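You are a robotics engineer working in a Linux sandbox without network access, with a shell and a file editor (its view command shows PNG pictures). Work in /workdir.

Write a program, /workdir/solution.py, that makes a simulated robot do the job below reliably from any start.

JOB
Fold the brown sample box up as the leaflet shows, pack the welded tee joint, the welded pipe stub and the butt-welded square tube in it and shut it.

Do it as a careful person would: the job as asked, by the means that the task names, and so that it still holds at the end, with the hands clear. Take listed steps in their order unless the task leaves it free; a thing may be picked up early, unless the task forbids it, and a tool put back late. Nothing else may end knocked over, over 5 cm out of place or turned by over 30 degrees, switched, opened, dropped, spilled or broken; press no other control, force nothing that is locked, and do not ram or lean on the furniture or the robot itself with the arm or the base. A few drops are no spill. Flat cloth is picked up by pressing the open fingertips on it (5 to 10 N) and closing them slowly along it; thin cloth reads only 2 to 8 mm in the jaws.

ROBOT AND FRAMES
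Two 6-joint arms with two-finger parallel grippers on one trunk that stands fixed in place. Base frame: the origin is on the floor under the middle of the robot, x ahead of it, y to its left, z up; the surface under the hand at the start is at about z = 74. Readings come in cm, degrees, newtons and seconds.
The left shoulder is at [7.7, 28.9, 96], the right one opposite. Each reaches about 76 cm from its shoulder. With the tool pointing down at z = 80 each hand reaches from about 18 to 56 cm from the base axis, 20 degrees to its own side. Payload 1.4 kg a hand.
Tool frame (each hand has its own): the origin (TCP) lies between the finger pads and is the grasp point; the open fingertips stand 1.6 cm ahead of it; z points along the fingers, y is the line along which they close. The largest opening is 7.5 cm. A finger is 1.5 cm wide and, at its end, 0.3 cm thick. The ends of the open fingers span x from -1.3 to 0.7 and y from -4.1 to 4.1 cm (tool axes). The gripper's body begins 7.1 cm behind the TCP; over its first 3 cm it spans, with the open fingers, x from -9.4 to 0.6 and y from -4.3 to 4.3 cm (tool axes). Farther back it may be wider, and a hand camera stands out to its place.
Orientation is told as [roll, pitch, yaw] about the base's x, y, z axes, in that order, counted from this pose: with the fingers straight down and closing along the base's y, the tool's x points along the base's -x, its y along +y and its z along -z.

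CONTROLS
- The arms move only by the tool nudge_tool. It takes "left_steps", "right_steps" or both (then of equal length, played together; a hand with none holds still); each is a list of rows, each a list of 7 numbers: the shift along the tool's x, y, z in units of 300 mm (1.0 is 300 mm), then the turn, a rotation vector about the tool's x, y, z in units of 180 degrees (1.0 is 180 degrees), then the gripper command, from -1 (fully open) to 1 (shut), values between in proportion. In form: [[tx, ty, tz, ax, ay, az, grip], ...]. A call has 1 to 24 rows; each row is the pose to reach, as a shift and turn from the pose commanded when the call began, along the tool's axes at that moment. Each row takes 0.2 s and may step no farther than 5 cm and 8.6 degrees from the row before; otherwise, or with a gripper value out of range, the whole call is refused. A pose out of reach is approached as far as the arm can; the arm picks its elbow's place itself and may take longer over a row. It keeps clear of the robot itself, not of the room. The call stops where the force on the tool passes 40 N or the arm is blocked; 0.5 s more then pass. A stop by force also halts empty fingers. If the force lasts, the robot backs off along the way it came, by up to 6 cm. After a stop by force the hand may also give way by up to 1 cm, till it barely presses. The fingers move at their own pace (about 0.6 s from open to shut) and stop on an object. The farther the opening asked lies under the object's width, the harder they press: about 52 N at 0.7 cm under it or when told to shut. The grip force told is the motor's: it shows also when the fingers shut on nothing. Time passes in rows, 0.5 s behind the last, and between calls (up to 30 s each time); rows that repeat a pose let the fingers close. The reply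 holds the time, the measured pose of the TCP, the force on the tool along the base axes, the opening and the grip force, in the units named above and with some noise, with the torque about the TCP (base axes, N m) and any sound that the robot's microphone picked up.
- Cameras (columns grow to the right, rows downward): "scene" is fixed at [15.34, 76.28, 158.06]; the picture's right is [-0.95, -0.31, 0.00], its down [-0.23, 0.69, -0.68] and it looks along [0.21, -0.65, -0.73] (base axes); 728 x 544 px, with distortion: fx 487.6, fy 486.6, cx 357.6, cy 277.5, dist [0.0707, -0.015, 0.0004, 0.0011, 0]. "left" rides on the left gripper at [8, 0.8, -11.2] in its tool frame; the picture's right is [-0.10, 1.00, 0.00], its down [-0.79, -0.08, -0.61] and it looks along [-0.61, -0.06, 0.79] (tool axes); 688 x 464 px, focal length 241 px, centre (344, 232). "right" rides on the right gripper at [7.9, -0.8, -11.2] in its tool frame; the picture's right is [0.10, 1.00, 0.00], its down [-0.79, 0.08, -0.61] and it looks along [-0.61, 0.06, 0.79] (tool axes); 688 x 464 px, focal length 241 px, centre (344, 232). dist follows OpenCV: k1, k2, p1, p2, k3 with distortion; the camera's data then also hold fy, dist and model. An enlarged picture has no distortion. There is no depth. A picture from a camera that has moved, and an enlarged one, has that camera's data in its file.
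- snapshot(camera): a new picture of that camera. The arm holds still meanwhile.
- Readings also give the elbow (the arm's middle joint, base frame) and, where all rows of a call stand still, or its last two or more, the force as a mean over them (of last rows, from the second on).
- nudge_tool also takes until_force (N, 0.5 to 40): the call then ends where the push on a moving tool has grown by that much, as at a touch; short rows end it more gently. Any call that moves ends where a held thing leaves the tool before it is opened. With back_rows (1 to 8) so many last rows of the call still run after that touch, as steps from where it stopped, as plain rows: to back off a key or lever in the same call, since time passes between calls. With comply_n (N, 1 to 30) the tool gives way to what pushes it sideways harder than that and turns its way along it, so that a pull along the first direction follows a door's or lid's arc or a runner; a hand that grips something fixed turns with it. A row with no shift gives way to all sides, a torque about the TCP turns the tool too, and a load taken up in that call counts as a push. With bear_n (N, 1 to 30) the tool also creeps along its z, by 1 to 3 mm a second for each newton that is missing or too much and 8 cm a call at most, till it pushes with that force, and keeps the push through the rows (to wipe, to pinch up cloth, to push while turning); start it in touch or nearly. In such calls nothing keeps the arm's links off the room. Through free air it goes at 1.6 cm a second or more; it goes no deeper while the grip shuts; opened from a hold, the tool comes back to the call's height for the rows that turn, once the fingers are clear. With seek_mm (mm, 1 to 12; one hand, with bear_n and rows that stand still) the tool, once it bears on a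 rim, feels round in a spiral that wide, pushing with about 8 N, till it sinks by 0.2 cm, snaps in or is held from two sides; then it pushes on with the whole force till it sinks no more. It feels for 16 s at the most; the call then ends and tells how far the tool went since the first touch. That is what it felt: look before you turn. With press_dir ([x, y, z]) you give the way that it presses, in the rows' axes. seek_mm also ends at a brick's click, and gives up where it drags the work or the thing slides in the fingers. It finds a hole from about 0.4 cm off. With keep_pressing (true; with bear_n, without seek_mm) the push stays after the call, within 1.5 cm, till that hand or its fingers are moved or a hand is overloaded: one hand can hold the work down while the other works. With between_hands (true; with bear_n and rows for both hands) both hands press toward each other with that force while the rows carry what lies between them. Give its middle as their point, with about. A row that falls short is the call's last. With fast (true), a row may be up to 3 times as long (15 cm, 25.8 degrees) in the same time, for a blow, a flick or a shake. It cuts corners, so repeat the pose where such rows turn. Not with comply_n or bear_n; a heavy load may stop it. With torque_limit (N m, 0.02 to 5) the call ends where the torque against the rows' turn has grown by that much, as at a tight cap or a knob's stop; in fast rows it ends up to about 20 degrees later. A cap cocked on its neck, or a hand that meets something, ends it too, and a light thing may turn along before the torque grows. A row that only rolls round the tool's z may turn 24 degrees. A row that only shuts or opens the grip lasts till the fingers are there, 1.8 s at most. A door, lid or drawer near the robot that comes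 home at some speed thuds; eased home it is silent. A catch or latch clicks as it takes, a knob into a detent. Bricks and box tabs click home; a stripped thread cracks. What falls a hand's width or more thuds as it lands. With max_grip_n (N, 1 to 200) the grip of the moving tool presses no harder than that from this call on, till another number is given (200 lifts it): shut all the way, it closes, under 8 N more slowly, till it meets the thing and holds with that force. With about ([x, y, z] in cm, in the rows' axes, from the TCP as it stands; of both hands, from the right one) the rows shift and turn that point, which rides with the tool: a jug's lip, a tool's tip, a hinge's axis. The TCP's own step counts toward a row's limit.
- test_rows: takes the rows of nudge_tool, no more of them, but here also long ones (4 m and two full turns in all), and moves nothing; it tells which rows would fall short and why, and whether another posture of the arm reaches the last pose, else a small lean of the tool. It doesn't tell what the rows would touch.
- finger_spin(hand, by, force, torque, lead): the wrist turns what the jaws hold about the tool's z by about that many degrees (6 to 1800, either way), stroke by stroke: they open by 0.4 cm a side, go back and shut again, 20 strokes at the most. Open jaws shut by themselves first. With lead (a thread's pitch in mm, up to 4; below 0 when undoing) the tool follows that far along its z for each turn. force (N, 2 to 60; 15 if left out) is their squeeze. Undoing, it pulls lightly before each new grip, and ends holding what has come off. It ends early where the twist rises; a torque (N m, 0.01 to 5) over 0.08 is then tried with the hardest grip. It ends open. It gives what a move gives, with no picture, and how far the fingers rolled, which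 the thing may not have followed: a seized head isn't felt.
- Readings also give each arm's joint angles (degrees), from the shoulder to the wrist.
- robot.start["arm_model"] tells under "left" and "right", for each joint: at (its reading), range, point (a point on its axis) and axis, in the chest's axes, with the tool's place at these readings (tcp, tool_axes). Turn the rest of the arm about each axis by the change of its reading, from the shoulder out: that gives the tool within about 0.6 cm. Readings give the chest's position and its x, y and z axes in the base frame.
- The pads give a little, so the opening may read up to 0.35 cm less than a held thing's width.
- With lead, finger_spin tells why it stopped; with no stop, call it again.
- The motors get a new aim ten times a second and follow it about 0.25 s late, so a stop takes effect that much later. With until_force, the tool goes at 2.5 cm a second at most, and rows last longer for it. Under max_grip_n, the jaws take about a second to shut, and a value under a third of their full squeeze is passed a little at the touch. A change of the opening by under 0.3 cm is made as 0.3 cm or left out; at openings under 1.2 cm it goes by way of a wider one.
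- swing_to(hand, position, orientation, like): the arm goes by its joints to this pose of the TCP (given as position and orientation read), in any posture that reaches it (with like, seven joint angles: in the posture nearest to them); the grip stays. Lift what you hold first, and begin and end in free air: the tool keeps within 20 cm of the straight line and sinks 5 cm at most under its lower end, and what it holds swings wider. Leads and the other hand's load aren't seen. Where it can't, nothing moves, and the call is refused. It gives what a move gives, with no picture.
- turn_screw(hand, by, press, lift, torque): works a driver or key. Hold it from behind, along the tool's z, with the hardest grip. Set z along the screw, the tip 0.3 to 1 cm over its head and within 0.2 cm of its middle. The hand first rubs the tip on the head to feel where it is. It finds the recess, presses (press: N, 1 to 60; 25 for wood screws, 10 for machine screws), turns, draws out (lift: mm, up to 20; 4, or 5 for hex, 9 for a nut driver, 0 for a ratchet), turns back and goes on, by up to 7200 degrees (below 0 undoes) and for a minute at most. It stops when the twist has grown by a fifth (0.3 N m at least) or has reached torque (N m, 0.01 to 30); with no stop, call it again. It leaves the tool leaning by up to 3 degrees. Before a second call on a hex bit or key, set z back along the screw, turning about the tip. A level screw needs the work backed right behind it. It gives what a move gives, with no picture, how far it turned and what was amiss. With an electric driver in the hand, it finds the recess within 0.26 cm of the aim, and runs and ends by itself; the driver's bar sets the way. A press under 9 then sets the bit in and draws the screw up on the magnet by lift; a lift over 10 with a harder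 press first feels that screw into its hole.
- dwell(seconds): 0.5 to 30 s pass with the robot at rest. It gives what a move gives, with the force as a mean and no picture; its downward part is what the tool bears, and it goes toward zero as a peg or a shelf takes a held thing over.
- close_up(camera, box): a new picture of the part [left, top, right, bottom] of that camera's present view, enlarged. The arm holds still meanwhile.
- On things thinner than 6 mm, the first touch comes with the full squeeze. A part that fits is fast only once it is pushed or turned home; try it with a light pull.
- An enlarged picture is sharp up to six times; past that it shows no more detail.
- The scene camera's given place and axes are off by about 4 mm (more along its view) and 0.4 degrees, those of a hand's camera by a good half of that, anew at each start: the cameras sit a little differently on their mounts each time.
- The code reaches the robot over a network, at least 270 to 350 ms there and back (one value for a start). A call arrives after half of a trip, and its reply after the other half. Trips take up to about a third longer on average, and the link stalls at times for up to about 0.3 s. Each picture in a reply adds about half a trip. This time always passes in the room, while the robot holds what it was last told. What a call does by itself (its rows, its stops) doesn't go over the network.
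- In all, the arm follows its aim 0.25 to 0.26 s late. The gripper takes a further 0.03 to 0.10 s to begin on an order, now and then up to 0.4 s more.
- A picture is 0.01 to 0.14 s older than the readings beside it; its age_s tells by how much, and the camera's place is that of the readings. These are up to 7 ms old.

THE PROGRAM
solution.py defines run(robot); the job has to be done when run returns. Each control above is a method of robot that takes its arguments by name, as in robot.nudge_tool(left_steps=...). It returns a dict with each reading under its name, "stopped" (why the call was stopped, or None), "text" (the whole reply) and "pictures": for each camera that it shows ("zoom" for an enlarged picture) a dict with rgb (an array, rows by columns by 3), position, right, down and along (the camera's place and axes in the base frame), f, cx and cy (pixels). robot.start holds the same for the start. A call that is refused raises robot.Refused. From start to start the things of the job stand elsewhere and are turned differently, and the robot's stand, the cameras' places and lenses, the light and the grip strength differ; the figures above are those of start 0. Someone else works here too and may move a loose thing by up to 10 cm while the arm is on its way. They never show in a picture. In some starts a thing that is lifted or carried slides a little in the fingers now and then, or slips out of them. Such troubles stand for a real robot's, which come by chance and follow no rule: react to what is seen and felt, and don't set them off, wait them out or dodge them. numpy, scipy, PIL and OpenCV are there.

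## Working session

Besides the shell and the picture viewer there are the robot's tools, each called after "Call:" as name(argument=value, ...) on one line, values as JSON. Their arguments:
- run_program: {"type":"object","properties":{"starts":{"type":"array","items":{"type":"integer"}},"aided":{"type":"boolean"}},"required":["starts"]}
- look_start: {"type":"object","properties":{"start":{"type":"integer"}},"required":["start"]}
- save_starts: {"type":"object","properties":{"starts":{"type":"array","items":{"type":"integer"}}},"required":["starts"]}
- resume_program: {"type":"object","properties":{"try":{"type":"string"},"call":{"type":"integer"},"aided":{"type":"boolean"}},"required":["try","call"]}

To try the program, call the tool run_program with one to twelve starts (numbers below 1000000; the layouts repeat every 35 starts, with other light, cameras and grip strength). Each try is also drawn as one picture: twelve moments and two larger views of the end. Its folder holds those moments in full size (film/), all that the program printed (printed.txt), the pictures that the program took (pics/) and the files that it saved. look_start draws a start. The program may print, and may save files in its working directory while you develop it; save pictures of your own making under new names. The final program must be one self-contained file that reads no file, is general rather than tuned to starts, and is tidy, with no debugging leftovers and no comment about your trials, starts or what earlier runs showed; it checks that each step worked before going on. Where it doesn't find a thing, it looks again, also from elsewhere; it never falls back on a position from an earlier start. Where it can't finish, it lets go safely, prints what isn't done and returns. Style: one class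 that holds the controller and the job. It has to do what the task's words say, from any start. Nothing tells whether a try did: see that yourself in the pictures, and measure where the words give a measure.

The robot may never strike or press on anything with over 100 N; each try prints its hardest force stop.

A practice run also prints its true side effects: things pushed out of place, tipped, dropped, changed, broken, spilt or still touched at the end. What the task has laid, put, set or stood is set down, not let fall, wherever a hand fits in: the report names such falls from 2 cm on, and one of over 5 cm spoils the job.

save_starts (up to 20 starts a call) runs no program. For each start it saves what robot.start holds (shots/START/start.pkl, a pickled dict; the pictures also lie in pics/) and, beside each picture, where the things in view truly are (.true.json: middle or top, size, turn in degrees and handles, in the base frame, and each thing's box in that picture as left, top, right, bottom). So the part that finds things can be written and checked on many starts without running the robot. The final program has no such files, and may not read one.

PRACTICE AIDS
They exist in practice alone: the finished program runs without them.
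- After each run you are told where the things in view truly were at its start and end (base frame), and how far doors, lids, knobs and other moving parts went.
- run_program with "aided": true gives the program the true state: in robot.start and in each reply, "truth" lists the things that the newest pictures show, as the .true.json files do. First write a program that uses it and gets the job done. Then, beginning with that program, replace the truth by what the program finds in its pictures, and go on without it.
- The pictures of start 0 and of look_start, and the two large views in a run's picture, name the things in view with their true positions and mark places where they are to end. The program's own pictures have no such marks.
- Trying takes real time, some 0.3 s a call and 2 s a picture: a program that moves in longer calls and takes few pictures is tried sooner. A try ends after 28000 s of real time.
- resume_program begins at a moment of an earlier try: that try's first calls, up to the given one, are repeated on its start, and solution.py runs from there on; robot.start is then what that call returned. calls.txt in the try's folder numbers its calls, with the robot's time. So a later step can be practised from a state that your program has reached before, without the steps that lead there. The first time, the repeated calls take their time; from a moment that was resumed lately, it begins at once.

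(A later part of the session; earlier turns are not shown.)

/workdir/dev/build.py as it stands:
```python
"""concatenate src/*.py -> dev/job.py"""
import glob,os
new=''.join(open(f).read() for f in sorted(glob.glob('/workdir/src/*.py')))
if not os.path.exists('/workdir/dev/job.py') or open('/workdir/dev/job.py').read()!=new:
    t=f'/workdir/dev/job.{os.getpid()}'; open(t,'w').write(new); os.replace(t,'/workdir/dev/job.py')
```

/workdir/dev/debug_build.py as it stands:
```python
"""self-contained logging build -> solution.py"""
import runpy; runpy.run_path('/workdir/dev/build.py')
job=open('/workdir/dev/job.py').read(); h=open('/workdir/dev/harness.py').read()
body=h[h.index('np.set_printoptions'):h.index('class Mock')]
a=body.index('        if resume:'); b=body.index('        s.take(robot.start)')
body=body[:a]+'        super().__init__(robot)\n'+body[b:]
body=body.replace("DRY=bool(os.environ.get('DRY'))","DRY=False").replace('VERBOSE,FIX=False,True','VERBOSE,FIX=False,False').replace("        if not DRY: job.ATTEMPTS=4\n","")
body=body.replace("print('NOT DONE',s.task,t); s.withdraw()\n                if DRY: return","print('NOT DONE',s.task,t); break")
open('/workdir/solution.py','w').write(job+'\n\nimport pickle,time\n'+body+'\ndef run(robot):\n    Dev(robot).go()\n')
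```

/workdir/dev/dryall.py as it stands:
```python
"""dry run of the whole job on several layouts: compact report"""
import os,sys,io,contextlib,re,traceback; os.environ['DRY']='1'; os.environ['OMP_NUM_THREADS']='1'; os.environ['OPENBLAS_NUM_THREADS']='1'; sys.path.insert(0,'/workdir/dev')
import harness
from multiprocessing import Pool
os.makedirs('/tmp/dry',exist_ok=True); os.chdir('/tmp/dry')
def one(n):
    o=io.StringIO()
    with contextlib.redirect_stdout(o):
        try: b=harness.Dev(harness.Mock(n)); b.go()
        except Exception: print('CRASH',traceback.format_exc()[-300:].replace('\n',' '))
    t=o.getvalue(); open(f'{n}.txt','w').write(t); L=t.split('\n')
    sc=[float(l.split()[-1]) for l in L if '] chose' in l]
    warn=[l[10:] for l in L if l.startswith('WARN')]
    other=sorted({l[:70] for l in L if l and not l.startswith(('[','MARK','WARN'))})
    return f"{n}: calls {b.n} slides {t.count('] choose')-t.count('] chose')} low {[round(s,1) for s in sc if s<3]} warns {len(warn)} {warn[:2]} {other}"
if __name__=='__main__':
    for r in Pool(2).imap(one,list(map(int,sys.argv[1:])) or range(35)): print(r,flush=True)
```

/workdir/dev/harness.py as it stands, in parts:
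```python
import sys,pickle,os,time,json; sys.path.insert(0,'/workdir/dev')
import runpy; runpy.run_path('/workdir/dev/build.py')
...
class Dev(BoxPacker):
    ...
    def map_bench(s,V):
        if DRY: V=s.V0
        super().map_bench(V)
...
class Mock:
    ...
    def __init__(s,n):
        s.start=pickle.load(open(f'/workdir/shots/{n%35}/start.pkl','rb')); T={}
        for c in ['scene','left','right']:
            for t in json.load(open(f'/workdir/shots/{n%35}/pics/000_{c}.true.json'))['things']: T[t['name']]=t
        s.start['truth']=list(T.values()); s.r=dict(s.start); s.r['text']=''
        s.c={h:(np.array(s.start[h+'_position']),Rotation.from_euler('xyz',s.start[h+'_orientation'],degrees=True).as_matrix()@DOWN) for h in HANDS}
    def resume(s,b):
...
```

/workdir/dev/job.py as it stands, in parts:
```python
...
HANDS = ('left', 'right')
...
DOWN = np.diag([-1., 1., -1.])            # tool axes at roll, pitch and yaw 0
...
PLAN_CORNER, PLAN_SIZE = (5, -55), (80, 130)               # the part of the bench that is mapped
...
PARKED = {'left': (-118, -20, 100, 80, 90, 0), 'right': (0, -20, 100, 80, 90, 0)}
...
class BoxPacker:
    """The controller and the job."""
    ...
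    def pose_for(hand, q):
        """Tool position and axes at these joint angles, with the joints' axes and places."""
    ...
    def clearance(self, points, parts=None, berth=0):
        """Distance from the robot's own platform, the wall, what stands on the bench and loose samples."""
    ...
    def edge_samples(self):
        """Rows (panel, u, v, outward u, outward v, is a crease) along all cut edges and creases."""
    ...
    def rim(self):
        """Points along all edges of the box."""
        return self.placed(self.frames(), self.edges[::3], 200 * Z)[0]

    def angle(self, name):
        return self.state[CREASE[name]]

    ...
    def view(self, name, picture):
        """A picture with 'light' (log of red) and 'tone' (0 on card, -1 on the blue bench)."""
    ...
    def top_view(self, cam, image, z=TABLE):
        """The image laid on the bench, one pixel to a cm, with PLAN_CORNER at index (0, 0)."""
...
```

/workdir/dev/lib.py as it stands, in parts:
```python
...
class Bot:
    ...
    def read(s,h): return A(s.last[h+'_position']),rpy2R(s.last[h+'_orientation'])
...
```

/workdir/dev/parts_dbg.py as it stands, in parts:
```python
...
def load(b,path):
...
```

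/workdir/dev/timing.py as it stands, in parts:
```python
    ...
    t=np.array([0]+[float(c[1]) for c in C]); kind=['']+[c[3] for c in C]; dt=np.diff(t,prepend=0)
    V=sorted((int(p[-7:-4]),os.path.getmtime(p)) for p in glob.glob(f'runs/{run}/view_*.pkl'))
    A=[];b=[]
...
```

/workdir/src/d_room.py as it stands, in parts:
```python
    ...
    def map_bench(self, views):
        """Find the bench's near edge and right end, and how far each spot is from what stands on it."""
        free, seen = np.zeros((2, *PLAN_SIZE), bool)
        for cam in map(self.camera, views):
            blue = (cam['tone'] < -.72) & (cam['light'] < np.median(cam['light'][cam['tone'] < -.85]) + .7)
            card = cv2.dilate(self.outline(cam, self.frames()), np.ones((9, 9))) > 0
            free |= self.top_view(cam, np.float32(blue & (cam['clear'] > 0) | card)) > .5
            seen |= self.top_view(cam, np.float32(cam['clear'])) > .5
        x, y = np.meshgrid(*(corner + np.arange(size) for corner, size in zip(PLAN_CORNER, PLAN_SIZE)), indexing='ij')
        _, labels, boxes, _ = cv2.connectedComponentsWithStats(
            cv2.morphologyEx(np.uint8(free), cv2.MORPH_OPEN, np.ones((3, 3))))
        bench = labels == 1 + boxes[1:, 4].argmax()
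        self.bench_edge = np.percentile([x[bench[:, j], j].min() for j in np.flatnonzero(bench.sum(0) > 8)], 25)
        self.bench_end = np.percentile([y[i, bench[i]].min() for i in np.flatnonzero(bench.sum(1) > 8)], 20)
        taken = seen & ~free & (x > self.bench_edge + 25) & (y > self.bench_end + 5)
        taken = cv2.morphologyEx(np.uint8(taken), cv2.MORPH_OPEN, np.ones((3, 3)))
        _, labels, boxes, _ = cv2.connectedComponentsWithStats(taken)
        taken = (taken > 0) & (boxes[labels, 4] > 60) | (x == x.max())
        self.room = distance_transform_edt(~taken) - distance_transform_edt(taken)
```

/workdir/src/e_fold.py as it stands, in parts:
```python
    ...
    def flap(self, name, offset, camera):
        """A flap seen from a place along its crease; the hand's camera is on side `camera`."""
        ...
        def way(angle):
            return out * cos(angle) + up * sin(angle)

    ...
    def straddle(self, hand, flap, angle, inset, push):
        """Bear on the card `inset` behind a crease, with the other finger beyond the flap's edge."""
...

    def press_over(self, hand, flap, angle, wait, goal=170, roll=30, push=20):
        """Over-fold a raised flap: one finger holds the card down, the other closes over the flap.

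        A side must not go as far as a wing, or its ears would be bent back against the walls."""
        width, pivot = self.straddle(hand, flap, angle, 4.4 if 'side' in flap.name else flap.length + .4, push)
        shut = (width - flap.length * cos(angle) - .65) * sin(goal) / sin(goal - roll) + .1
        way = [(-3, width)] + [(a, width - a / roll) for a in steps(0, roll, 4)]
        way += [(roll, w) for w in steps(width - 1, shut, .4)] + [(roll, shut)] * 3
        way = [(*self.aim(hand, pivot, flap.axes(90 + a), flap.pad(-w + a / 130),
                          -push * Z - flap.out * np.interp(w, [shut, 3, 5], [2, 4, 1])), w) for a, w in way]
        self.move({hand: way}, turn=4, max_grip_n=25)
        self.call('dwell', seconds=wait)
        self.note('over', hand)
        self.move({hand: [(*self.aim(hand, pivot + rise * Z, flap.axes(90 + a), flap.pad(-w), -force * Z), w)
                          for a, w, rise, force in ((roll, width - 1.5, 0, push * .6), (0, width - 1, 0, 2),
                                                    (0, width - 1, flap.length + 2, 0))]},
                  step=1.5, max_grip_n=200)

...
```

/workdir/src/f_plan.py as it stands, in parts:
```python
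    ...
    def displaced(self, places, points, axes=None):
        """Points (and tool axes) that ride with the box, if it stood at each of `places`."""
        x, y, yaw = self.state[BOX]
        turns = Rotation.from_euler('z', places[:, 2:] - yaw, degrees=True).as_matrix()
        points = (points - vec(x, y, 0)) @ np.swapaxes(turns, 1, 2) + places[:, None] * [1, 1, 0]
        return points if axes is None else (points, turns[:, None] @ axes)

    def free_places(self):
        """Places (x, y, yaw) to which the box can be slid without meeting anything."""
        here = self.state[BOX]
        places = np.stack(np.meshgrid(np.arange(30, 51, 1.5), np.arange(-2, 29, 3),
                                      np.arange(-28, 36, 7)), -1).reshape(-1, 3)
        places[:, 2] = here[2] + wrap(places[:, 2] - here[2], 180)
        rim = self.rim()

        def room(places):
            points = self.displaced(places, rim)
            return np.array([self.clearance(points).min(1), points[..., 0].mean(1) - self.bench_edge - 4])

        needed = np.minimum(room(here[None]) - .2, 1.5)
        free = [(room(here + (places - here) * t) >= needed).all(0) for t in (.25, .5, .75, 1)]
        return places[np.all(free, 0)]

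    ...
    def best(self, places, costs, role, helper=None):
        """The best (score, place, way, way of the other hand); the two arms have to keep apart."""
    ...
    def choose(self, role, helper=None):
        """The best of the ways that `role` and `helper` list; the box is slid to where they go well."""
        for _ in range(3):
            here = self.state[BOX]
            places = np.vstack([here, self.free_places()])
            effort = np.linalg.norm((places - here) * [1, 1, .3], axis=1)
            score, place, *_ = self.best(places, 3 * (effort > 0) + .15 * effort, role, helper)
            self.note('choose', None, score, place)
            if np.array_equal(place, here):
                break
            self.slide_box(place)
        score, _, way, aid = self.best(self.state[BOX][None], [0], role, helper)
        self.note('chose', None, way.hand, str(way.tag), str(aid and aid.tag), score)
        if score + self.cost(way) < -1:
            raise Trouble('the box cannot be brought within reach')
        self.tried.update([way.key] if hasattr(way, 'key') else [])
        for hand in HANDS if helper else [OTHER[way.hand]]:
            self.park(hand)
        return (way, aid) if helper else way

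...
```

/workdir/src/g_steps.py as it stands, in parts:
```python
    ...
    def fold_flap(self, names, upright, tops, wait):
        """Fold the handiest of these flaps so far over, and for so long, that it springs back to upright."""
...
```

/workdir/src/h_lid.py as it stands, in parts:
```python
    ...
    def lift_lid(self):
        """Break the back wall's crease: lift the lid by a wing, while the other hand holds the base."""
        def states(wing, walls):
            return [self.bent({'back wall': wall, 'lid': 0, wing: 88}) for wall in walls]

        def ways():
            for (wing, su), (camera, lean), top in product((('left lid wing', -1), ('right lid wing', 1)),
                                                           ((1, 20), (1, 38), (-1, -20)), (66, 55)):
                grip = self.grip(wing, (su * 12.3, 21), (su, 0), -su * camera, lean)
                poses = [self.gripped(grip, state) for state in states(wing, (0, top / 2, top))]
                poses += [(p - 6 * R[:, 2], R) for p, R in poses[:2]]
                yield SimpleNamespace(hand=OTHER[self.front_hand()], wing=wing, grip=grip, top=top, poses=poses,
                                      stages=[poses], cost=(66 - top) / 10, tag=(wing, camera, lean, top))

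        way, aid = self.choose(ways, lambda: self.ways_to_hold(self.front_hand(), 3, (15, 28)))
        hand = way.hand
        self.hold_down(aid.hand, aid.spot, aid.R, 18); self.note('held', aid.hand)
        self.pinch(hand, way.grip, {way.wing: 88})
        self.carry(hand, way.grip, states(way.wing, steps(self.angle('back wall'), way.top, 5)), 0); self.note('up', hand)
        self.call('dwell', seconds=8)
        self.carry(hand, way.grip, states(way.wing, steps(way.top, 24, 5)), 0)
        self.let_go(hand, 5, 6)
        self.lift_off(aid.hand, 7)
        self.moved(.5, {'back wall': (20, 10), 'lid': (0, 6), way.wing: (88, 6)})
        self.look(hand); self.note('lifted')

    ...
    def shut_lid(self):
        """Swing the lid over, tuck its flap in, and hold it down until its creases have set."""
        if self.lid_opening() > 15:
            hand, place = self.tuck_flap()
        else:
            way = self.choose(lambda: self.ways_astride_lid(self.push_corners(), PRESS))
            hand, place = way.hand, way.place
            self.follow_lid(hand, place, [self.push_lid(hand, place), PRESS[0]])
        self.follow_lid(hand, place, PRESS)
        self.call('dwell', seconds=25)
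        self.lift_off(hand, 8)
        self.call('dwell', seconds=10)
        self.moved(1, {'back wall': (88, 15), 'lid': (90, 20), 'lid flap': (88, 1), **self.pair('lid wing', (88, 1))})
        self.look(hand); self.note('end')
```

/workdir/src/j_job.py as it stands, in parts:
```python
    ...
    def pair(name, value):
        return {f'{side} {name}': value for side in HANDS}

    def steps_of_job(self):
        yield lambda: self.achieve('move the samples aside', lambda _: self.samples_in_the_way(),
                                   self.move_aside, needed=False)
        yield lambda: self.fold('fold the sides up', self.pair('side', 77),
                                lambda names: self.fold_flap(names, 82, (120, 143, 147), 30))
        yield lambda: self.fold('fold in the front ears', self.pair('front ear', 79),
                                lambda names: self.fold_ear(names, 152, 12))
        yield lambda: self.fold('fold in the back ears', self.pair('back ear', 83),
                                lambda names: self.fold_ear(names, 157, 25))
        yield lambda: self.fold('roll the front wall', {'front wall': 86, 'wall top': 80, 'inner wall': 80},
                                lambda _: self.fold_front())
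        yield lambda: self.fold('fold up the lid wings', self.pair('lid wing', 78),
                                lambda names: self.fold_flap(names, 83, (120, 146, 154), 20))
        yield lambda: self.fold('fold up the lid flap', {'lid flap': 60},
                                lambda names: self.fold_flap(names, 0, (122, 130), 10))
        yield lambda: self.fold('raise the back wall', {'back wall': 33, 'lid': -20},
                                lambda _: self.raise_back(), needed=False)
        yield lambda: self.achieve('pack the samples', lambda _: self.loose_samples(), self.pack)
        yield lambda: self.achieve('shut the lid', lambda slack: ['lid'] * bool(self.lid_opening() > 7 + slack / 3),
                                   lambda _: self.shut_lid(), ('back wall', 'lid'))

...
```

View /tmp/a.png

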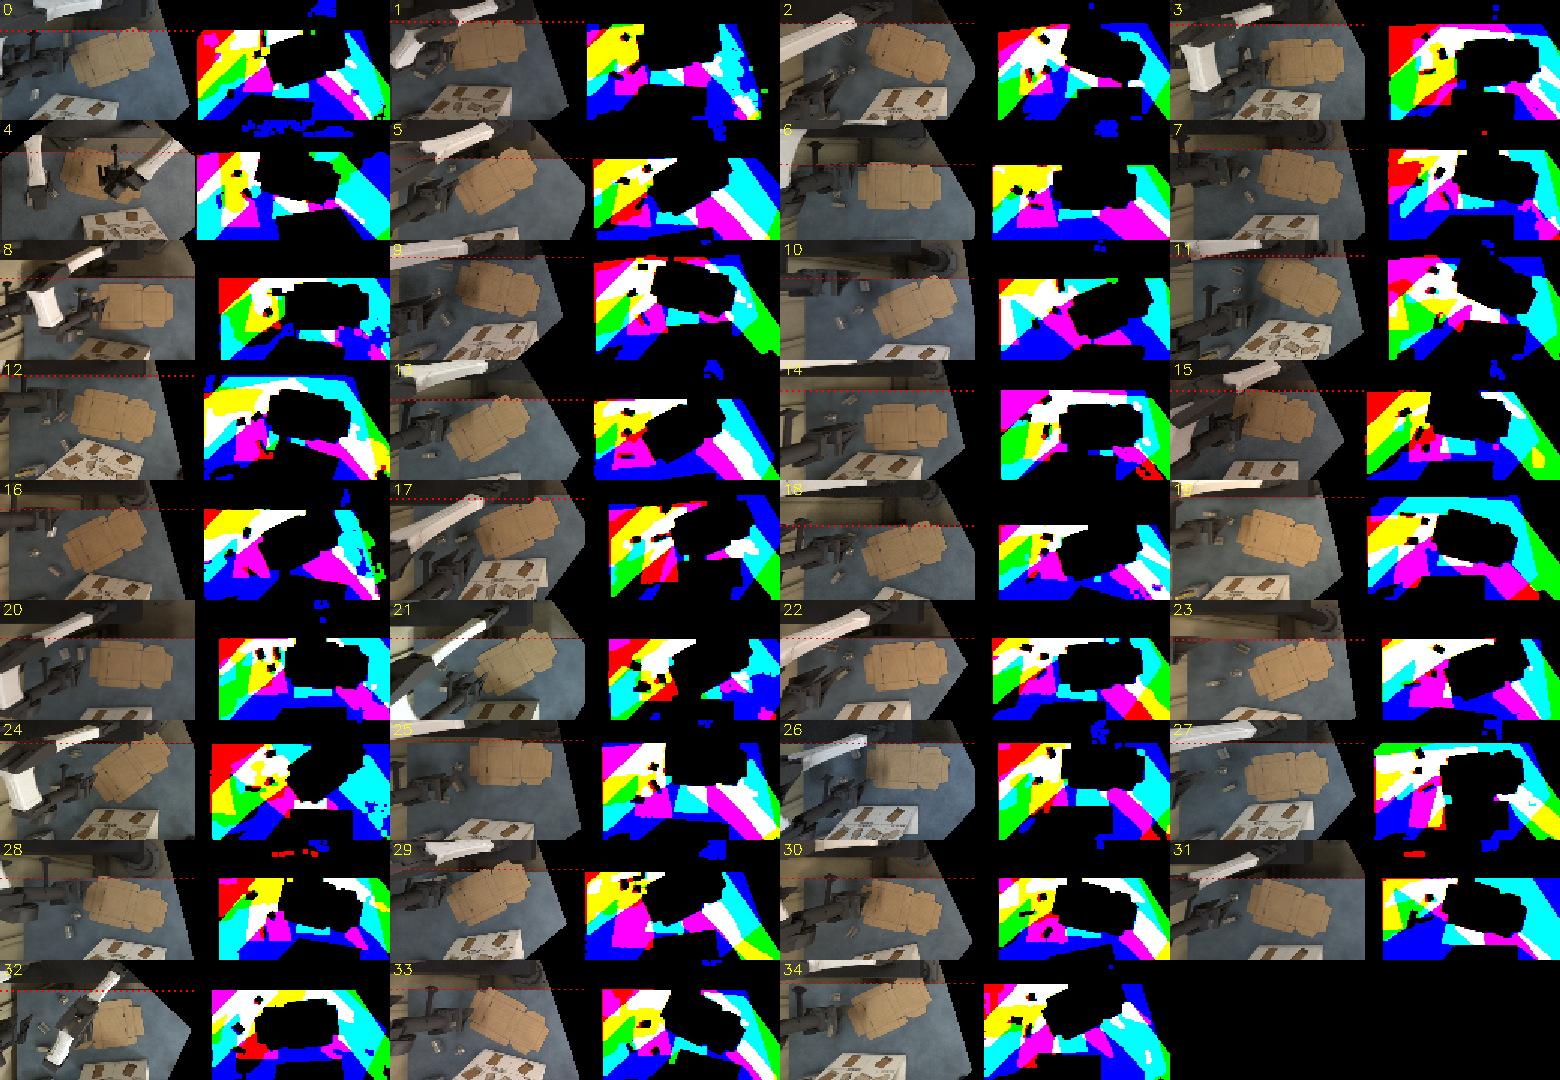

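```bash
cd /workdir && python3 - <<'E'
p='src/d_room.py'; s=open(p).read()
s=s.replace("""        free, seen = np.zeros((2, *PLAN_SIZE), bool)
""","""        bare, free, seen = np.zeros((3, *PLAN_SIZE), bool)
""")
s=s.replace("""            free |= self.top_view(cam, np.float32(blue & (cam['clear'] > 0) | card)) > .5
""","""            bare |= self.top_view(cam, np.float32(blue & (cam['clear'] > 0))) > .5
            free |= self.top_view(cam, np.float32(blue & (cam['clear'] > 0) | card)) > .5
""")
s=s.replace("""        self.bench_edge = np.percentile([x[bench[:, j], j].min() for j in np.flatnonzero(bench.sum(0) > 8)], 25)
""","""        widening = np.convolve((bench & bare).sum(1)[:42], [1, 2, -2, -1], 'valid')
        self.bench_edge = x[widening.argmax() + 2, 0]
""")
open(p,'w').write(s)
p='src/f_plan.py'; s=open(p).read()
s=s.replace('''    def free_places(self):
''','''    def footing(self, places):
        """How much nearer to the bench's edge the box could be; the samples' weight needs more room."""
        laden = self.packed or self.angle('back wall') > 28
        card = self.displaced(places, self.rim())[..., 0].mean(1)
        return np.minimum(card - 4, places[:, 0] - (6.5 if laden else 1.5)) - self.bench_edge

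    def free_places(self):
''')
s=s.replace("""            points = self.displaced(places, rim)
            return np.array([self.clearance(points).min(1), points[..., 0].mean(1) - self.bench_edge - 4])
""","""            return np.array([self.clearance(self.displaced(places, rim)).min(1), self.footing(places)])
""")
s=s.replace("""            score, place, *_ = self.best(places, 3 * (effort > 0) + .15 * effort, role, helper)
""","""            costs = 3 * (effort > 0) + .15 * effort + 8 * np.maximum(.6 - self.footing(places), 0)
            score, place, *_ = self.best(places, costs, role, helper)
""")
open(p,'w').write(s)
p='src/e_fold.py'; s=open(p).read()
s=s.replace("wait, goal=170, roll=30, push=20):","wait, roll=30, push=20):")
s=s.replace("""        width, pivot = self.straddle(hand, flap, angle, 4.4 if 'side' in flap.name else flap.length + .4, push)
""","""        inset, goal = (4.4, 170) if 'side' in flap.name else (flap.length + .4, 161)
        width, pivot = self.straddle(hand, flap, angle, inset, push)
""")
open(p,'w').write(s)
p='src/j_job.py'; s=open(p).read()
s=s.replace("""self.pair('lid wing', 78),
                                lambda names: self.fold_flap(names, 83, (120, 146, 154), 20))""","""self.pair('lid wing', 87),
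                                lambda names: self.fold_flap(names, 90, (120,), 20))""")
open(p,'w').write(s)
p='src/h_lid.py'; s=open(p).read()
s=s.replace("'lid': 0, wing: 88})","'lid': 0, wing: 94})").replace("{way.wing: 88})","{way.wing: 94})").replace("way.wing: (88, 6)})","way.wing: (93, 6)})")
s=s.replace("**self.pair('lid wing', (88, 1))})","**self.pair('lid wing', (92, 2))})")
open(p,'w').write(s)
E
python3 /tmp/edge.py | awk '{printf "%s:%s ",$1,$2}'; echo; grep -h -A2 "STOPPED" runs/106_start1{07,13,26}/printed.txt | cut -c1-170; grep -B3 -h "STOPPED" runs/106_start1{07,13}/printed.txt | cut -c1-170; grep -h -v "^\[\|^MARK\|^STOPPED" runs/106_start1{07,13,21,26}/printed.txt | cut -c1-170 | head -30; cat src/i_pack.py
```

```text
0:25 1:21 2:21 3:21 4:26 5:30 6:35 7:25 8:30 9:16 10:31 11:16 12:15 13:31 14:25 15:26 16:25 17:21 18:35 19:16 20:30 21:31 22:30 23:31 24:21 25:20 26:20 27:20 28:30 29:26 30:30 31:30 32:25 33:25 34:21 
STOPPED 14 stopped in row 4 (right hand): the held thing left the tool; the comma
move the samples aside: the tee joint slipped from the fingers
[20] resync w7.50 g0 F[ 0  0 -2] T: 
--
STOPPED 314 stopped in row 7 (left hand): the held thing left the tool; the comman
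STOPPED 315 stopped in row 2 (left hand): the force on the tool passed its limit a
[315] grabbed w2.99 g0 F[0 1 3] 1.58 T: 
fold up the lid wings: the left lid wing was missed
--
STOPPED 95 stopped in row 8 (left hand): the force on the tool passed its limit a
[95] rolled w5.26 g0 F[0 0 0] T: 
[98] broken  T: ~RS=10 |42.0,25.0,-2.3
--
STOPPED 104 stopped in row 9 (left hand): the held thing left the tool; the comman
[105] rolled w4.57 g0 F[ 3 -2 12] T: 
[108] broken  T: ~RS=16 |40.7,25.2,-2.6
--
STOPPED 34 stopped in row 9 (left hand): the arm was blocked (hand on something o
[34] rolled w4.80 g0 F[ 1  0 -1] T: 
[37] broken  T: ~RS=10 |48.1,21.9,27.6
--
STOPPED 43 stopped in row 9 (left hand): the arm was blocked (hand on something o
[43] rolled w4.64 g0 F[-3  0  2] T: 
[46] broken  T: ~RS=15 |47.2,21.5,28.2
--
STOPPED 368 stopped in row 10 (right hand): the arm was blocked (hand on something
[368] held w0.00 g42 F[ 1  0 -1] T: ~FW=90 WT=89 IW=91 LF=76 LS=90 LFE=90 LBE=93 LLW=102 RS=89 RFE=90 RBE=95 RLW=85 |38.2,15.2,-22.2
[373] pinched w0.20 g55 F[ 2 -1  0] T: 
[7] stock  T: ~ |37.1,23.5,-20.4
[9] hover w7.50 g0 F[1 0 1] tee joint (180, 0, 0) [-0.22  0.33] 0.0 0.9 T: 
[13] taken w0.43 g52 F[1 0 0] [-0.01  0.06  0.16] T: 
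STOPPED 14 stopped in row 4 (right hand): the held thing left the tool; the comma
--
[305] closed w5.12 g10 F[-5  1 18] T: 
[306] rolled w4.03 g3 F[-3  0  8] T: 
[309] broken  T: ~FW=90 WT=89 IW=91 LS=90 LFE=90 LBE=95 LLW=20 RS=89 RFE=90 RBE=94 |40.1,19.3,-14.8
STOPPED 314 stopped in row 7 (left hand): the held thing left the tool; the comman
STOPPED 315 stopped in row 2 (left hand): the force on the tool passed its limit a
--
[86] rolled w4.79 g0 F[ 3  0 10] T: 
[89] broken  T: ~RS=7 |42.8,24.9,-2.0
[94] closed w6.12 g11 F[ 6  0 18] T: 
STOPPED 95 stopped in row 8 (left hand): the force on the tool passed its limit a
[95] rolled w5.26 g0 F[0 0 0] T: 
[98] broken  T: ~RS=10 |42.0,25.0,-2.3
[103] closed w6.16 g16 F[ 4  0 18] T: 
STOPPED 104 stopped in row 9 (left hand): the held thing left the tool; the comman
move the samples aside: the tee joint slipped from the fingers
NOTE 140 left hand out of reach, approached as far as the arm can: row 4 (row 4: the arm would meet the robot's body; short by 0.8 cm and 0.0 degrees)
NOTE 141 left hand out of reach, approached as far as the arm can: row 1 (row 1: the arm would meet the robot's body; short by 1.9 cm and 0.0 degrees)
fold in the front ears: the left front ear was missed
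NOTE 272 heard: click, click
fold up the lid wings: the left lid wing was missed
NOTE 307 heard: click, click
fold the sides up: the right side was missed
NOTE 269 heard: click, click
shut the lid: the flap does not go in
shut the lid: the flap does not go in
shut the lid: the flap does not go in
shut the lid: the flap does not go in
shut the lid: the flap does not go in
shut the lid: the flap does not go in
WARN call 717 gap -0.2 joint 1 plat 7.0
NOTE 717 left hand out of reach, approached as far as the arm can: row 2 (row 2: the arm would meet the other arm; short by 3.5 cm and 5.0 degrees)
OUT OF CALLS
NOTE 249 heard: click, click
pack the samples: the box is not seen
NOTE 473 heard: thud, thud
pack the samples: the box is not seen
pack the samples: the box is not seen
pack the samples: the box is not seen
pack the samples: the box is not seen
pack the samples: the box is not seen
NOT DONE pack the samples no attempt worked

    # ------------------------------------------------------------------ the samples

    def in_box_axes(self, centre):
        return rot(Z, -self.state[BOX[2]])[:2, :2] @ (centre - self.state[BOX[:2]])

    def see_samples(self, view, expected=None):
        """Note the samples in a picture. One that is expected under the hand may have tipped over."""
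        def unclaimed(part, others):
            return all(np.linalg.norm(part.centre - other.centre) > 3 for other in others)

        def elsewhere(part):
            return part.kind in self.parts and unclaimed(part, [self.parts[part.kind]])

        patches = [fits for fits in self.find_samples(view) if all(
            np.linalg.norm(self.in_box_axes(fits['pipe stub'].centre) - place) > 3.5 for place in self.packed.values())]
        found = [max(fits.values(), key=lambda part: part.match) for fits in patches]
        found = {part.kind: part for part in sorted(found, key=lambda part: part.match)
                 if part.match > (.85 if elsewhere(part) else .7) and part.kind not in self.packed}
        if expected and expected not in found:
            others = [part for kind, part in (self.parts | found).items() if kind != expected]
            for part in sorted((fits[expected] for fits in patches), key=lambda part: part.match):
                below = np.linalg.norm(part.centre - self.point(view['name'])[:2]) < 12
                if below and part.match > .45 and unclaimed(part, others):
                    found[expected] = part
        self.parts = {kind: part for kind, part in self.parts.items() if unclaimed(part, found.values())}
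        for kind, part in found.items():
            if (abs(self.in_box_axes(part.centre)) > [9.5, 8]).any() or self.angle('front wall') < 80:
                self.parts[kind] = part
            elif kind not in self.parts:
                self.packed[kind] = self.in_box_axes(part.centre)

    def loose_samples(self):
        """Find the samples that are not packed yet: from afar first, then from over the bench."""
        def missing():
            return [kind for kind in SAMPLES if kind not in self.parts and kind not in self.packed]

        if not missing():
            return list(self.parts)
        for hand in HANDS:
            self.park(hand)
        self.see_samples(self.close_up(prism(product((self.bench_edge, 72), (self.bench_end + 5, 8)), 3) + TABLE * Z))
        for heading, joints in product((15, 45, -10, 70), ((12, 100, 48), (25, 85, 40), (0, 115, 57))):
            if missing():
                self.travel('right', self.pose_for('right', (heading, *joints, 90, 0))[:2], OPEN)
                self.see_samples(self.snapshot('right'))
        self.note('stock')
        if missing():
            raise Trouble(f'the {missing()[0]} is not seen')
        return list(self.parts)

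    def ways_to_take(self, kind, leans):
        """The right hand's grips across a sample; the tool may lean along it and across it."""
        part, half = self.parts[kind], OPENINGS[kind] / 2
        turns = range(0, 360, 30) if kind == 'pipe stub' else (0, 180)
        for turn, (along, across) in product(turns, leans):
            heading = rot(Z, part.yaw + turn) @ X
            R = rot(heading, across) @ self.leaning(heading, along)
            p = vec(*part.centre, TABLE + max(1.1, .25 + half * abs(sin(across))))
            fingers = p + np.outer((-1, 1), R[:, 1]) * (half + .3)
            room = min([1.5] + [self.beside(other, fingers).min()
                                for other in self.parts.values() if other is not part])
            yield SimpleNamespace(hand='right', parts=[], lean=(along, across), poses=[(p, R), (p + 7 * Z, R)],
                                  cost=np.hypot(along, 1.5 * across) / 8 + 2 * (1.5 - room), tag=(turn, along, across))

    @staticmethod
    def leaning(heading, along):
        return tool_axes(-Z * cos(along) - heading * sin(along), heading)

    def best_here(self, ways):
        score, _, way, _ = self.best(self.state[BOX][None], [0], lambda: ways)
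        return score, way

    def pick_up(self, kind, leans):
        """Hover over a sample until it is seen under the fingers, and take it. Returns the way taken."""
        for _ in range(4):
            score, way = self.best_here(self.ways_to_take(kind, leans))
            if score + way.cost < -3:
                del self.parts[kind]
                raise Trouble(f'the {kind} is out of reach')
            hand, (p, R) = way.hand, way.poses[0]
            self.park(OTHER[hand])
            self.travel(hand, self.aim(hand, p + 7 * Z, R, PAD), OPEN)
            part = self.parts.pop(kind)
            self.see_samples(self.snapshot(hand), kind)
            if kind not in self.parts:
                raise Trouble(f'the {kind} is not where it was')
            shift = self.parts[kind].centre - part.centre
            turn = wrap(self.parts[kind].yaw - part.yaw, 180) * (kind != 'pipe stub')
            self.note('hover', hand, kind, str(way.tag), shift, turn, self.parts[kind].match)
            if np.linalg.norm(shift) < 1.5 and abs(turn) < 8:
                break
        p, R = p + vec(*shift, 0), rot(Z, turn) @ R
        near = self.aim(hand, p + 2.5 * Z, R, PAD)
        self.move({hand: [(*near, OPENINGS[kind])]}, hold=2)
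        self.settle(hand, near)
        self.move({hand: [self.aim(hand, p, R, PAD)]}, step=1, hold=1)
        self.set_jaws(hand, 0, max_grip_n=200); self.note('taken', hand, self.point(hand, PAD) - p)
        del self.parts[kind]
        self.load = hand, kind
        if self.width(hand) < .24:
            raise Trouble(f'the {kind} was missed')
        return way

    def put_down(self, hand, kind, p, R):
        """Lower a sample until it rests on what is under it, and let go."""
        near = self.aim(hand, p + 1.8 * Z, R, PAD)
        self.move({hand: [near]}, step=1.5, hold=1)
        self.settle(hand, near)
        self.touch_down(hand, p, R, PAD, 4); self.note('put', hand, self.point(hand, PAD) - p)
        self.load = None
        self.let_go(hand, min(OPEN, self.width(hand) + 1.5), 7)
        self.see_samples(self.snapshot(hand), kind)

    def samples_in_the_way(self):
        return [kind for kind in self.loose_samples() if self.parts[kind].centre[1] > -15]

    def move_aside(self, kinds):
        """Lay the nearest of these samples on a free and handy spot to the right of the box."""
        def ways():
            rim = self.rim()[:, :2]
            for x, y, turn in product(np.arange(self.bench_edge + 6, 50, 3), range(-33, -16, 3), range(90, 271, 30)):
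                p = vec(x, y, take.poses[0][0][2])
                R, upright = (self.leaning(rot(Z, turn) @ X, along) for along in (take.lean[0], 0))
                crowded = max(0, 7 - self.clearance(p[None])[0], 9 - np.linalg.norm(rim - p[:2], axis=1).min())
                yield SimpleNamespace(hand=take.hand, turn=turn, poses=[(p, R), (p + 5 * Z, R), (p + 7 * Z, upright)],
                                      cost=2 * crowded + np.linalg.norm(p[:2] - (42, -26)) / 10 + abs(turn - 180) / 90)

        kind = min(kinds, key=lambda kind: self.parts[kind].centre[0])
        take = self.pick_up(kind, list(product((0, 12, 22, 32), (-30, -15, 0, 15, 30))))
        put = self.best_here(ways())[1]
        p, R = put.poses[0]
        self.travel(put.hand, self.aim(put.hand, p + 2.5 * Z, R, PAD), floor=3.5)
        self.put_down(put.hand, kind, p, R)
        self.parts.setdefault(kind, SimpleNamespace(kind=kind, centre=p[:2], yaw=put.turn))

    def pack(self, kinds):
        """Lay one of these samples lengthwise in its lane of the box, or where else there is room.

        Those that no upright hand can take are brought nearer first."""
        def room(spot):
            return min([5.3] + [np.linalg.norm((spot - place) * [1, .7]) for place in self.packed.values()])

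        def ways():
            for camera, along in ((-1, 0), (1, 0), (-1, 12), (-1, 24)):
                score, _ = self.best_here(self.ways_to_take(kind, [(along, 0)]))
                R = self.leaning(camera * self.frames()[0][0] @ Y, along)
                yield SimpleNamespace(hand='right', along=along, R=R, cost=9 - score, tag=(camera, along),
                                      poses=[(self.on('base', *spot, height), R) for height in (1.25, 9)])

        def handy(kind):
            score, way = self.best_here(self.ways_to_take(kind, [(0, 0)]))
            return score + way.cost > 3

        if not any(map(handy, kinds)):
            return self.move_aside(kinds)
        kind = max(filter(handy, kinds), key=lambda kind: self.parts[kind].centre[1])
        spot = max([vec(LANES[kind], 0)] + [vec(u, v) for v in (0, -2.5, 2.5) for u in LANES.values()], key=room)
        put = self.choose(ways)
        hand = put.hand
        self.pick_up(kind, [(put.along, 0)])
        self.approach(hand, self.aim(hand, *put.poses[1], PAD), floor=3.5)
        self.put_down(hand, kind, self.on('base', *spot, 1.25), put.R)
        if kind not in self.parts:
            self.packed.setdefault(kind, spot)
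```

```bash
cd /workdir && grep -hE "over w|pressed|top w|swung" runs/101_start41/printed.txt runs/101_start63/printed.txt runs/099_start75/printed.txt runs/099_start102/printed.txt | grep -E "LW" | grep -v LF= | sed -E 's/(FW|WT|IW|LS|RS|LFE|RFE|LBE|RBE)=-?[0-9]+ //g' | cut -c1-90
cat > /tmp/edge2.py <<'E'
import sys,glob,json; sys.path.insert(0,'/workdir/dev')
from harness import *
from PIL import Image
for r in sorted(glob.glob('/workdir/runs/106_*')+glob.glob('/workdir/runs/101_*')+glob.glob('/workdir/runs/099_*')):
    f=sorted(glob.glob(r+'/view_*.pkl'))[0]; V,d=pickle.load(open(f,'rb')); b=Dev.__new__(Dev); b.__dict__.update(d); b.edges=b.edge_samples()
    old=b.bench_edge
    pics=sorted(glob.glob(r+'/pics/*_scene.json'))[1]; n=int(pics[-14:-11]); j=json.load(open(pics))
    pic={**b.scene,'rgb':np.array(Image.open(pics[:-4]+'png').convert('RGB'))}
    b.command={h:b.pose_for(h,PARKED[h])[:2] for h in HANDS}
    for h in HANDS:
        p,R=b.command[h]; b.reply[h+'_position']=p; b.reply[h+'_orientation']=Rotation.from_matrix(R@DOWN).as_euler('xyz',degrees=True)
    BoxPacker.map_bench(b,[b.view('scene',pic)]); print(r[-12:],int(r.split('start')[1])%35,old,b.bench_edge)
E
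python3 /tmp/edge2.py; time python3 dev/dryall.py 6 18 21 13 10 32 8 16
```

```text
[331] top w0.19 g58 F[0 1 3] T: RLW=146 |41.4,7.3,-6
[336] swung  T: RLW=86 |41.7,7.3,-6
[366] top w0.22 g24 F[-3  1  3] T: LLW=118 RLW=86 |39.8,3.9,-27
[371] swung  T: LLW=64 RLW=86 |39.7,3.9,-27
[378] over w1.26 g0 F[-2  1 21] T: LLW=168 RLW=86 |39.6,3.9,-27
[381] pressed  T: LLW=101 RLW=86 |39.6,3.9,-27
[333] top w0.18 g56 F[ 1 -1  4] T: RLW=146 |39.7,12.9,-5
[338] swung  T: RLW=86 |39.6,12.9,-5
[370] top w0.24 g21 F[-3 -1  3] T: LLW=117 RLW=86 |39.7,12.4,-20
[375] swung  T: LLW=64 RLW=86 |39.7,12.4,-20
[382] over w1.35 g0 F[-3  1 20] T: LLW=166 RLW=86 |39.7,12.5,-20
[385] pressed  T: LLW=100 RLW=86 |39.7,12.4,-20
[308] top w0.24 g14 F[ 0 -1  4] T: RLW=145 |37.8,4.0,-1
[313] swung  T: RLW=85 |37.8,4.0,-1
[353] top w0.20 g55 F[-1  1  2] T: LLW=119 RLW=85 |37.9,3.9,-21
[358] swung  T: LLW=64 RLW=85 |37.2,3.8,-21
[365] over w1.28 g0 F[-1  1 21] T: LLW=168 RLW=85 |37.2,3.9,-21
[368] pressed  T: LLW=101 RLW=85 |37.2,3.9,-21
[251] top w0.26 g13 F[-2 -1  5] T: LLW=146 |41.8,22.1,167
[256] swung  T: LLW=86 |41.6,22.1,168
[288] top w0.29 g8 F[-3  0  3] T: LLW=86 RLW=116 |38.2,28.0,-166
[293] swung  T: LLW=86 RLW=63 |38.1,28.0,-167
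[300] over w1.30 g0 F[-1  0 20] T: LLW=86 RLW=164 |38.1,28.0,-166
[303] pressed  T: LLW=86 RLW=99 |38.1,28.0,-166
099_start102 32 24.0 25
/099_start70 0 25.0 26
/099_start75 5 29.0 29
/099_start88 18 34.0 36
/101_start36 1 18.0 20
/101_start41 6 33.75 36
/101_start47 12 16.0 16
/101_start63 28 30.0 30
106_start107 2 19.0 20
106_start113 8 30.0 30
106_start121 16 26.0 26
106_start126 21 24.5 30
6: calls 561 slides 8 low [-1.3] warns 2 ['366 gap 43.1 joint 0 plat 20.9', '375 gap 43.1 joint 0 plat 20.9'] []
18: calls 568 slides 6 low [0.6] warns 0 [] []
21: calls 532 slides 5 low [] warns 0 [] []
13: calls 534 slides 6 low [] warns 0 [] []
10: calls 535 slides 4 low [] warns 0 [] []
32: calls 573 slides 8 low [] warns 1 ['557 gap 17.4 joint 8 plat 0.6'] []
8: calls 581 slides 7 low [] warns 0 [] []
16: calls 513 slides 4 low [] warns 0 [] []
real	1m16.467s
user	2m20.560s
sys	0m5.210s
```

```bash
cd /workdir && grep -E "cho(o)?se|MARK|WARN" /tmp/dry/6.txt | cut -c1-110 | sed -n '14,60p'; echo; grep -E "cho(o)?se|MARK|WARN" /tmp/dry/18.txt | cut -c1-110 | sed -n '/front wall/,/lid flap c/p'
```

```text
[140] chose  left ('right front ear', 1, 87) None 9.0
MARK fold in the front ears call 154 t 0.0
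[154] choose  9.0 [40.5 25.  -7. ]
[154] chose  left ('left back ear', -1, 87) None 9.0
[167] choose  9.0 [40.5 25.  -7. ]
[167] chose  left ('right back ear', -1, 87) None 9.0
MARK fold in the back ears call 180 t 0.0
[180] choose  5.12 [43.5 25.   0. ]
[191] choose  8.67 [43.5 25.   0. ]
[191] chose  left ('wall top', 3.3, 1, 90) None 8.67
[212] choose  2.67 [42. 10.  7.]
[223] choose  7.96 [42. 10.  7.]
[223] chose  right (5, 1) (-1, 0, -30) 7.96
MARK held call 232 t 0.0
MARK raised call 245 t 0.0
MARK rolled call 258 t 0.0
MARK roll the front wall call 272 t 0.0
[272] choose  8.85 [42. 10.  7.]
[272] chose  left ('right lid wing', 1.5, 1, 120) None 8.85
[316] choose  -0.9 [ 40.5   4.  -28. ]
[328] choose  3.92 [ 40.5   4.  -28. ]
[328] chose  left ('left lid wing', -1.5, 1, 120) None 3.92
WARN call 366 gap 43.1 joint 0 plat 20.9
WARN call 375 gap 43.1 joint 0 plat 20.9
MARK fold up the lid wings call 379 t 0.0
[379] choose  8.0 [ 40.5   4.  -28. ]
[379] chose  left ('lid flap', 3, -1, 130) None 8.0
MARK fold up the lid flap call 412 t 0.0
[412] choose  7.68 [ 40.5   4.  -28. ]
[412] chose  left ('left lid wing', -1, -20, 55) (-1, 10, 28) 7.68
[434] choose  7.4 [ 40.5   4.  -28. ]
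[434] chose  left (3, -1, 22) (-1, 0, 28) 7.4
MARK raise the back wall call 458 t 0.0
[458] choose  3.86 [ 43.5   1.  -28. ]
[470] choose  7.5 [ 43.5   1.  -28. ]
[470] chose  right (-1, 12) None 7.5
[488] choose  6.0 [ 43.5   1.  -28. ]
[488] chose  right (-1, 24) None 6.0
[504] choose  7.5 [ 43.5   1.  -28. ]
[504] chose  right (-1, 12) None 7.5
MARK pack the samples call 520 t 0.0
[520] choose  5.14 [ 43.5   1.  -28. ]
[520] chose  left (-3, -1, 22) 2 5.14
MARK over call 537 t 0.0
MARK shut the lid call 556 t 0.0

MARK roll the front wall call 264 t 0.0
[264] choose  8.85 [42.  7.  7.]
[264] chose  left ('right lid wing', 1.5, 1, 120) None 8.85
[308] choose  1.02 [ 40.5   4.  -28. ]
[320] choose  5.68 [ 40.5   4.  -28. ]
[320] chose  left ('left lid wing', -1.5, 1, 120) None 5.68
MARK fold up the lid wings call 371 t 0.0
[371] choose  8.26 [ 40.5   4.  -28. ]
[371] chose  left ('lid flap', 3, -1, 130) None 8.26
MARK fold up the lid flap call 404 t 0.0
```

```bash
cd /workdir && python3 dev/debug_build.py && python3 dev/strip.py && cp -r src src_old17 && python3 -c "
import runpy; runpy.run_path('solution.py')"
```

```text
lines 1995 over 120: []
```

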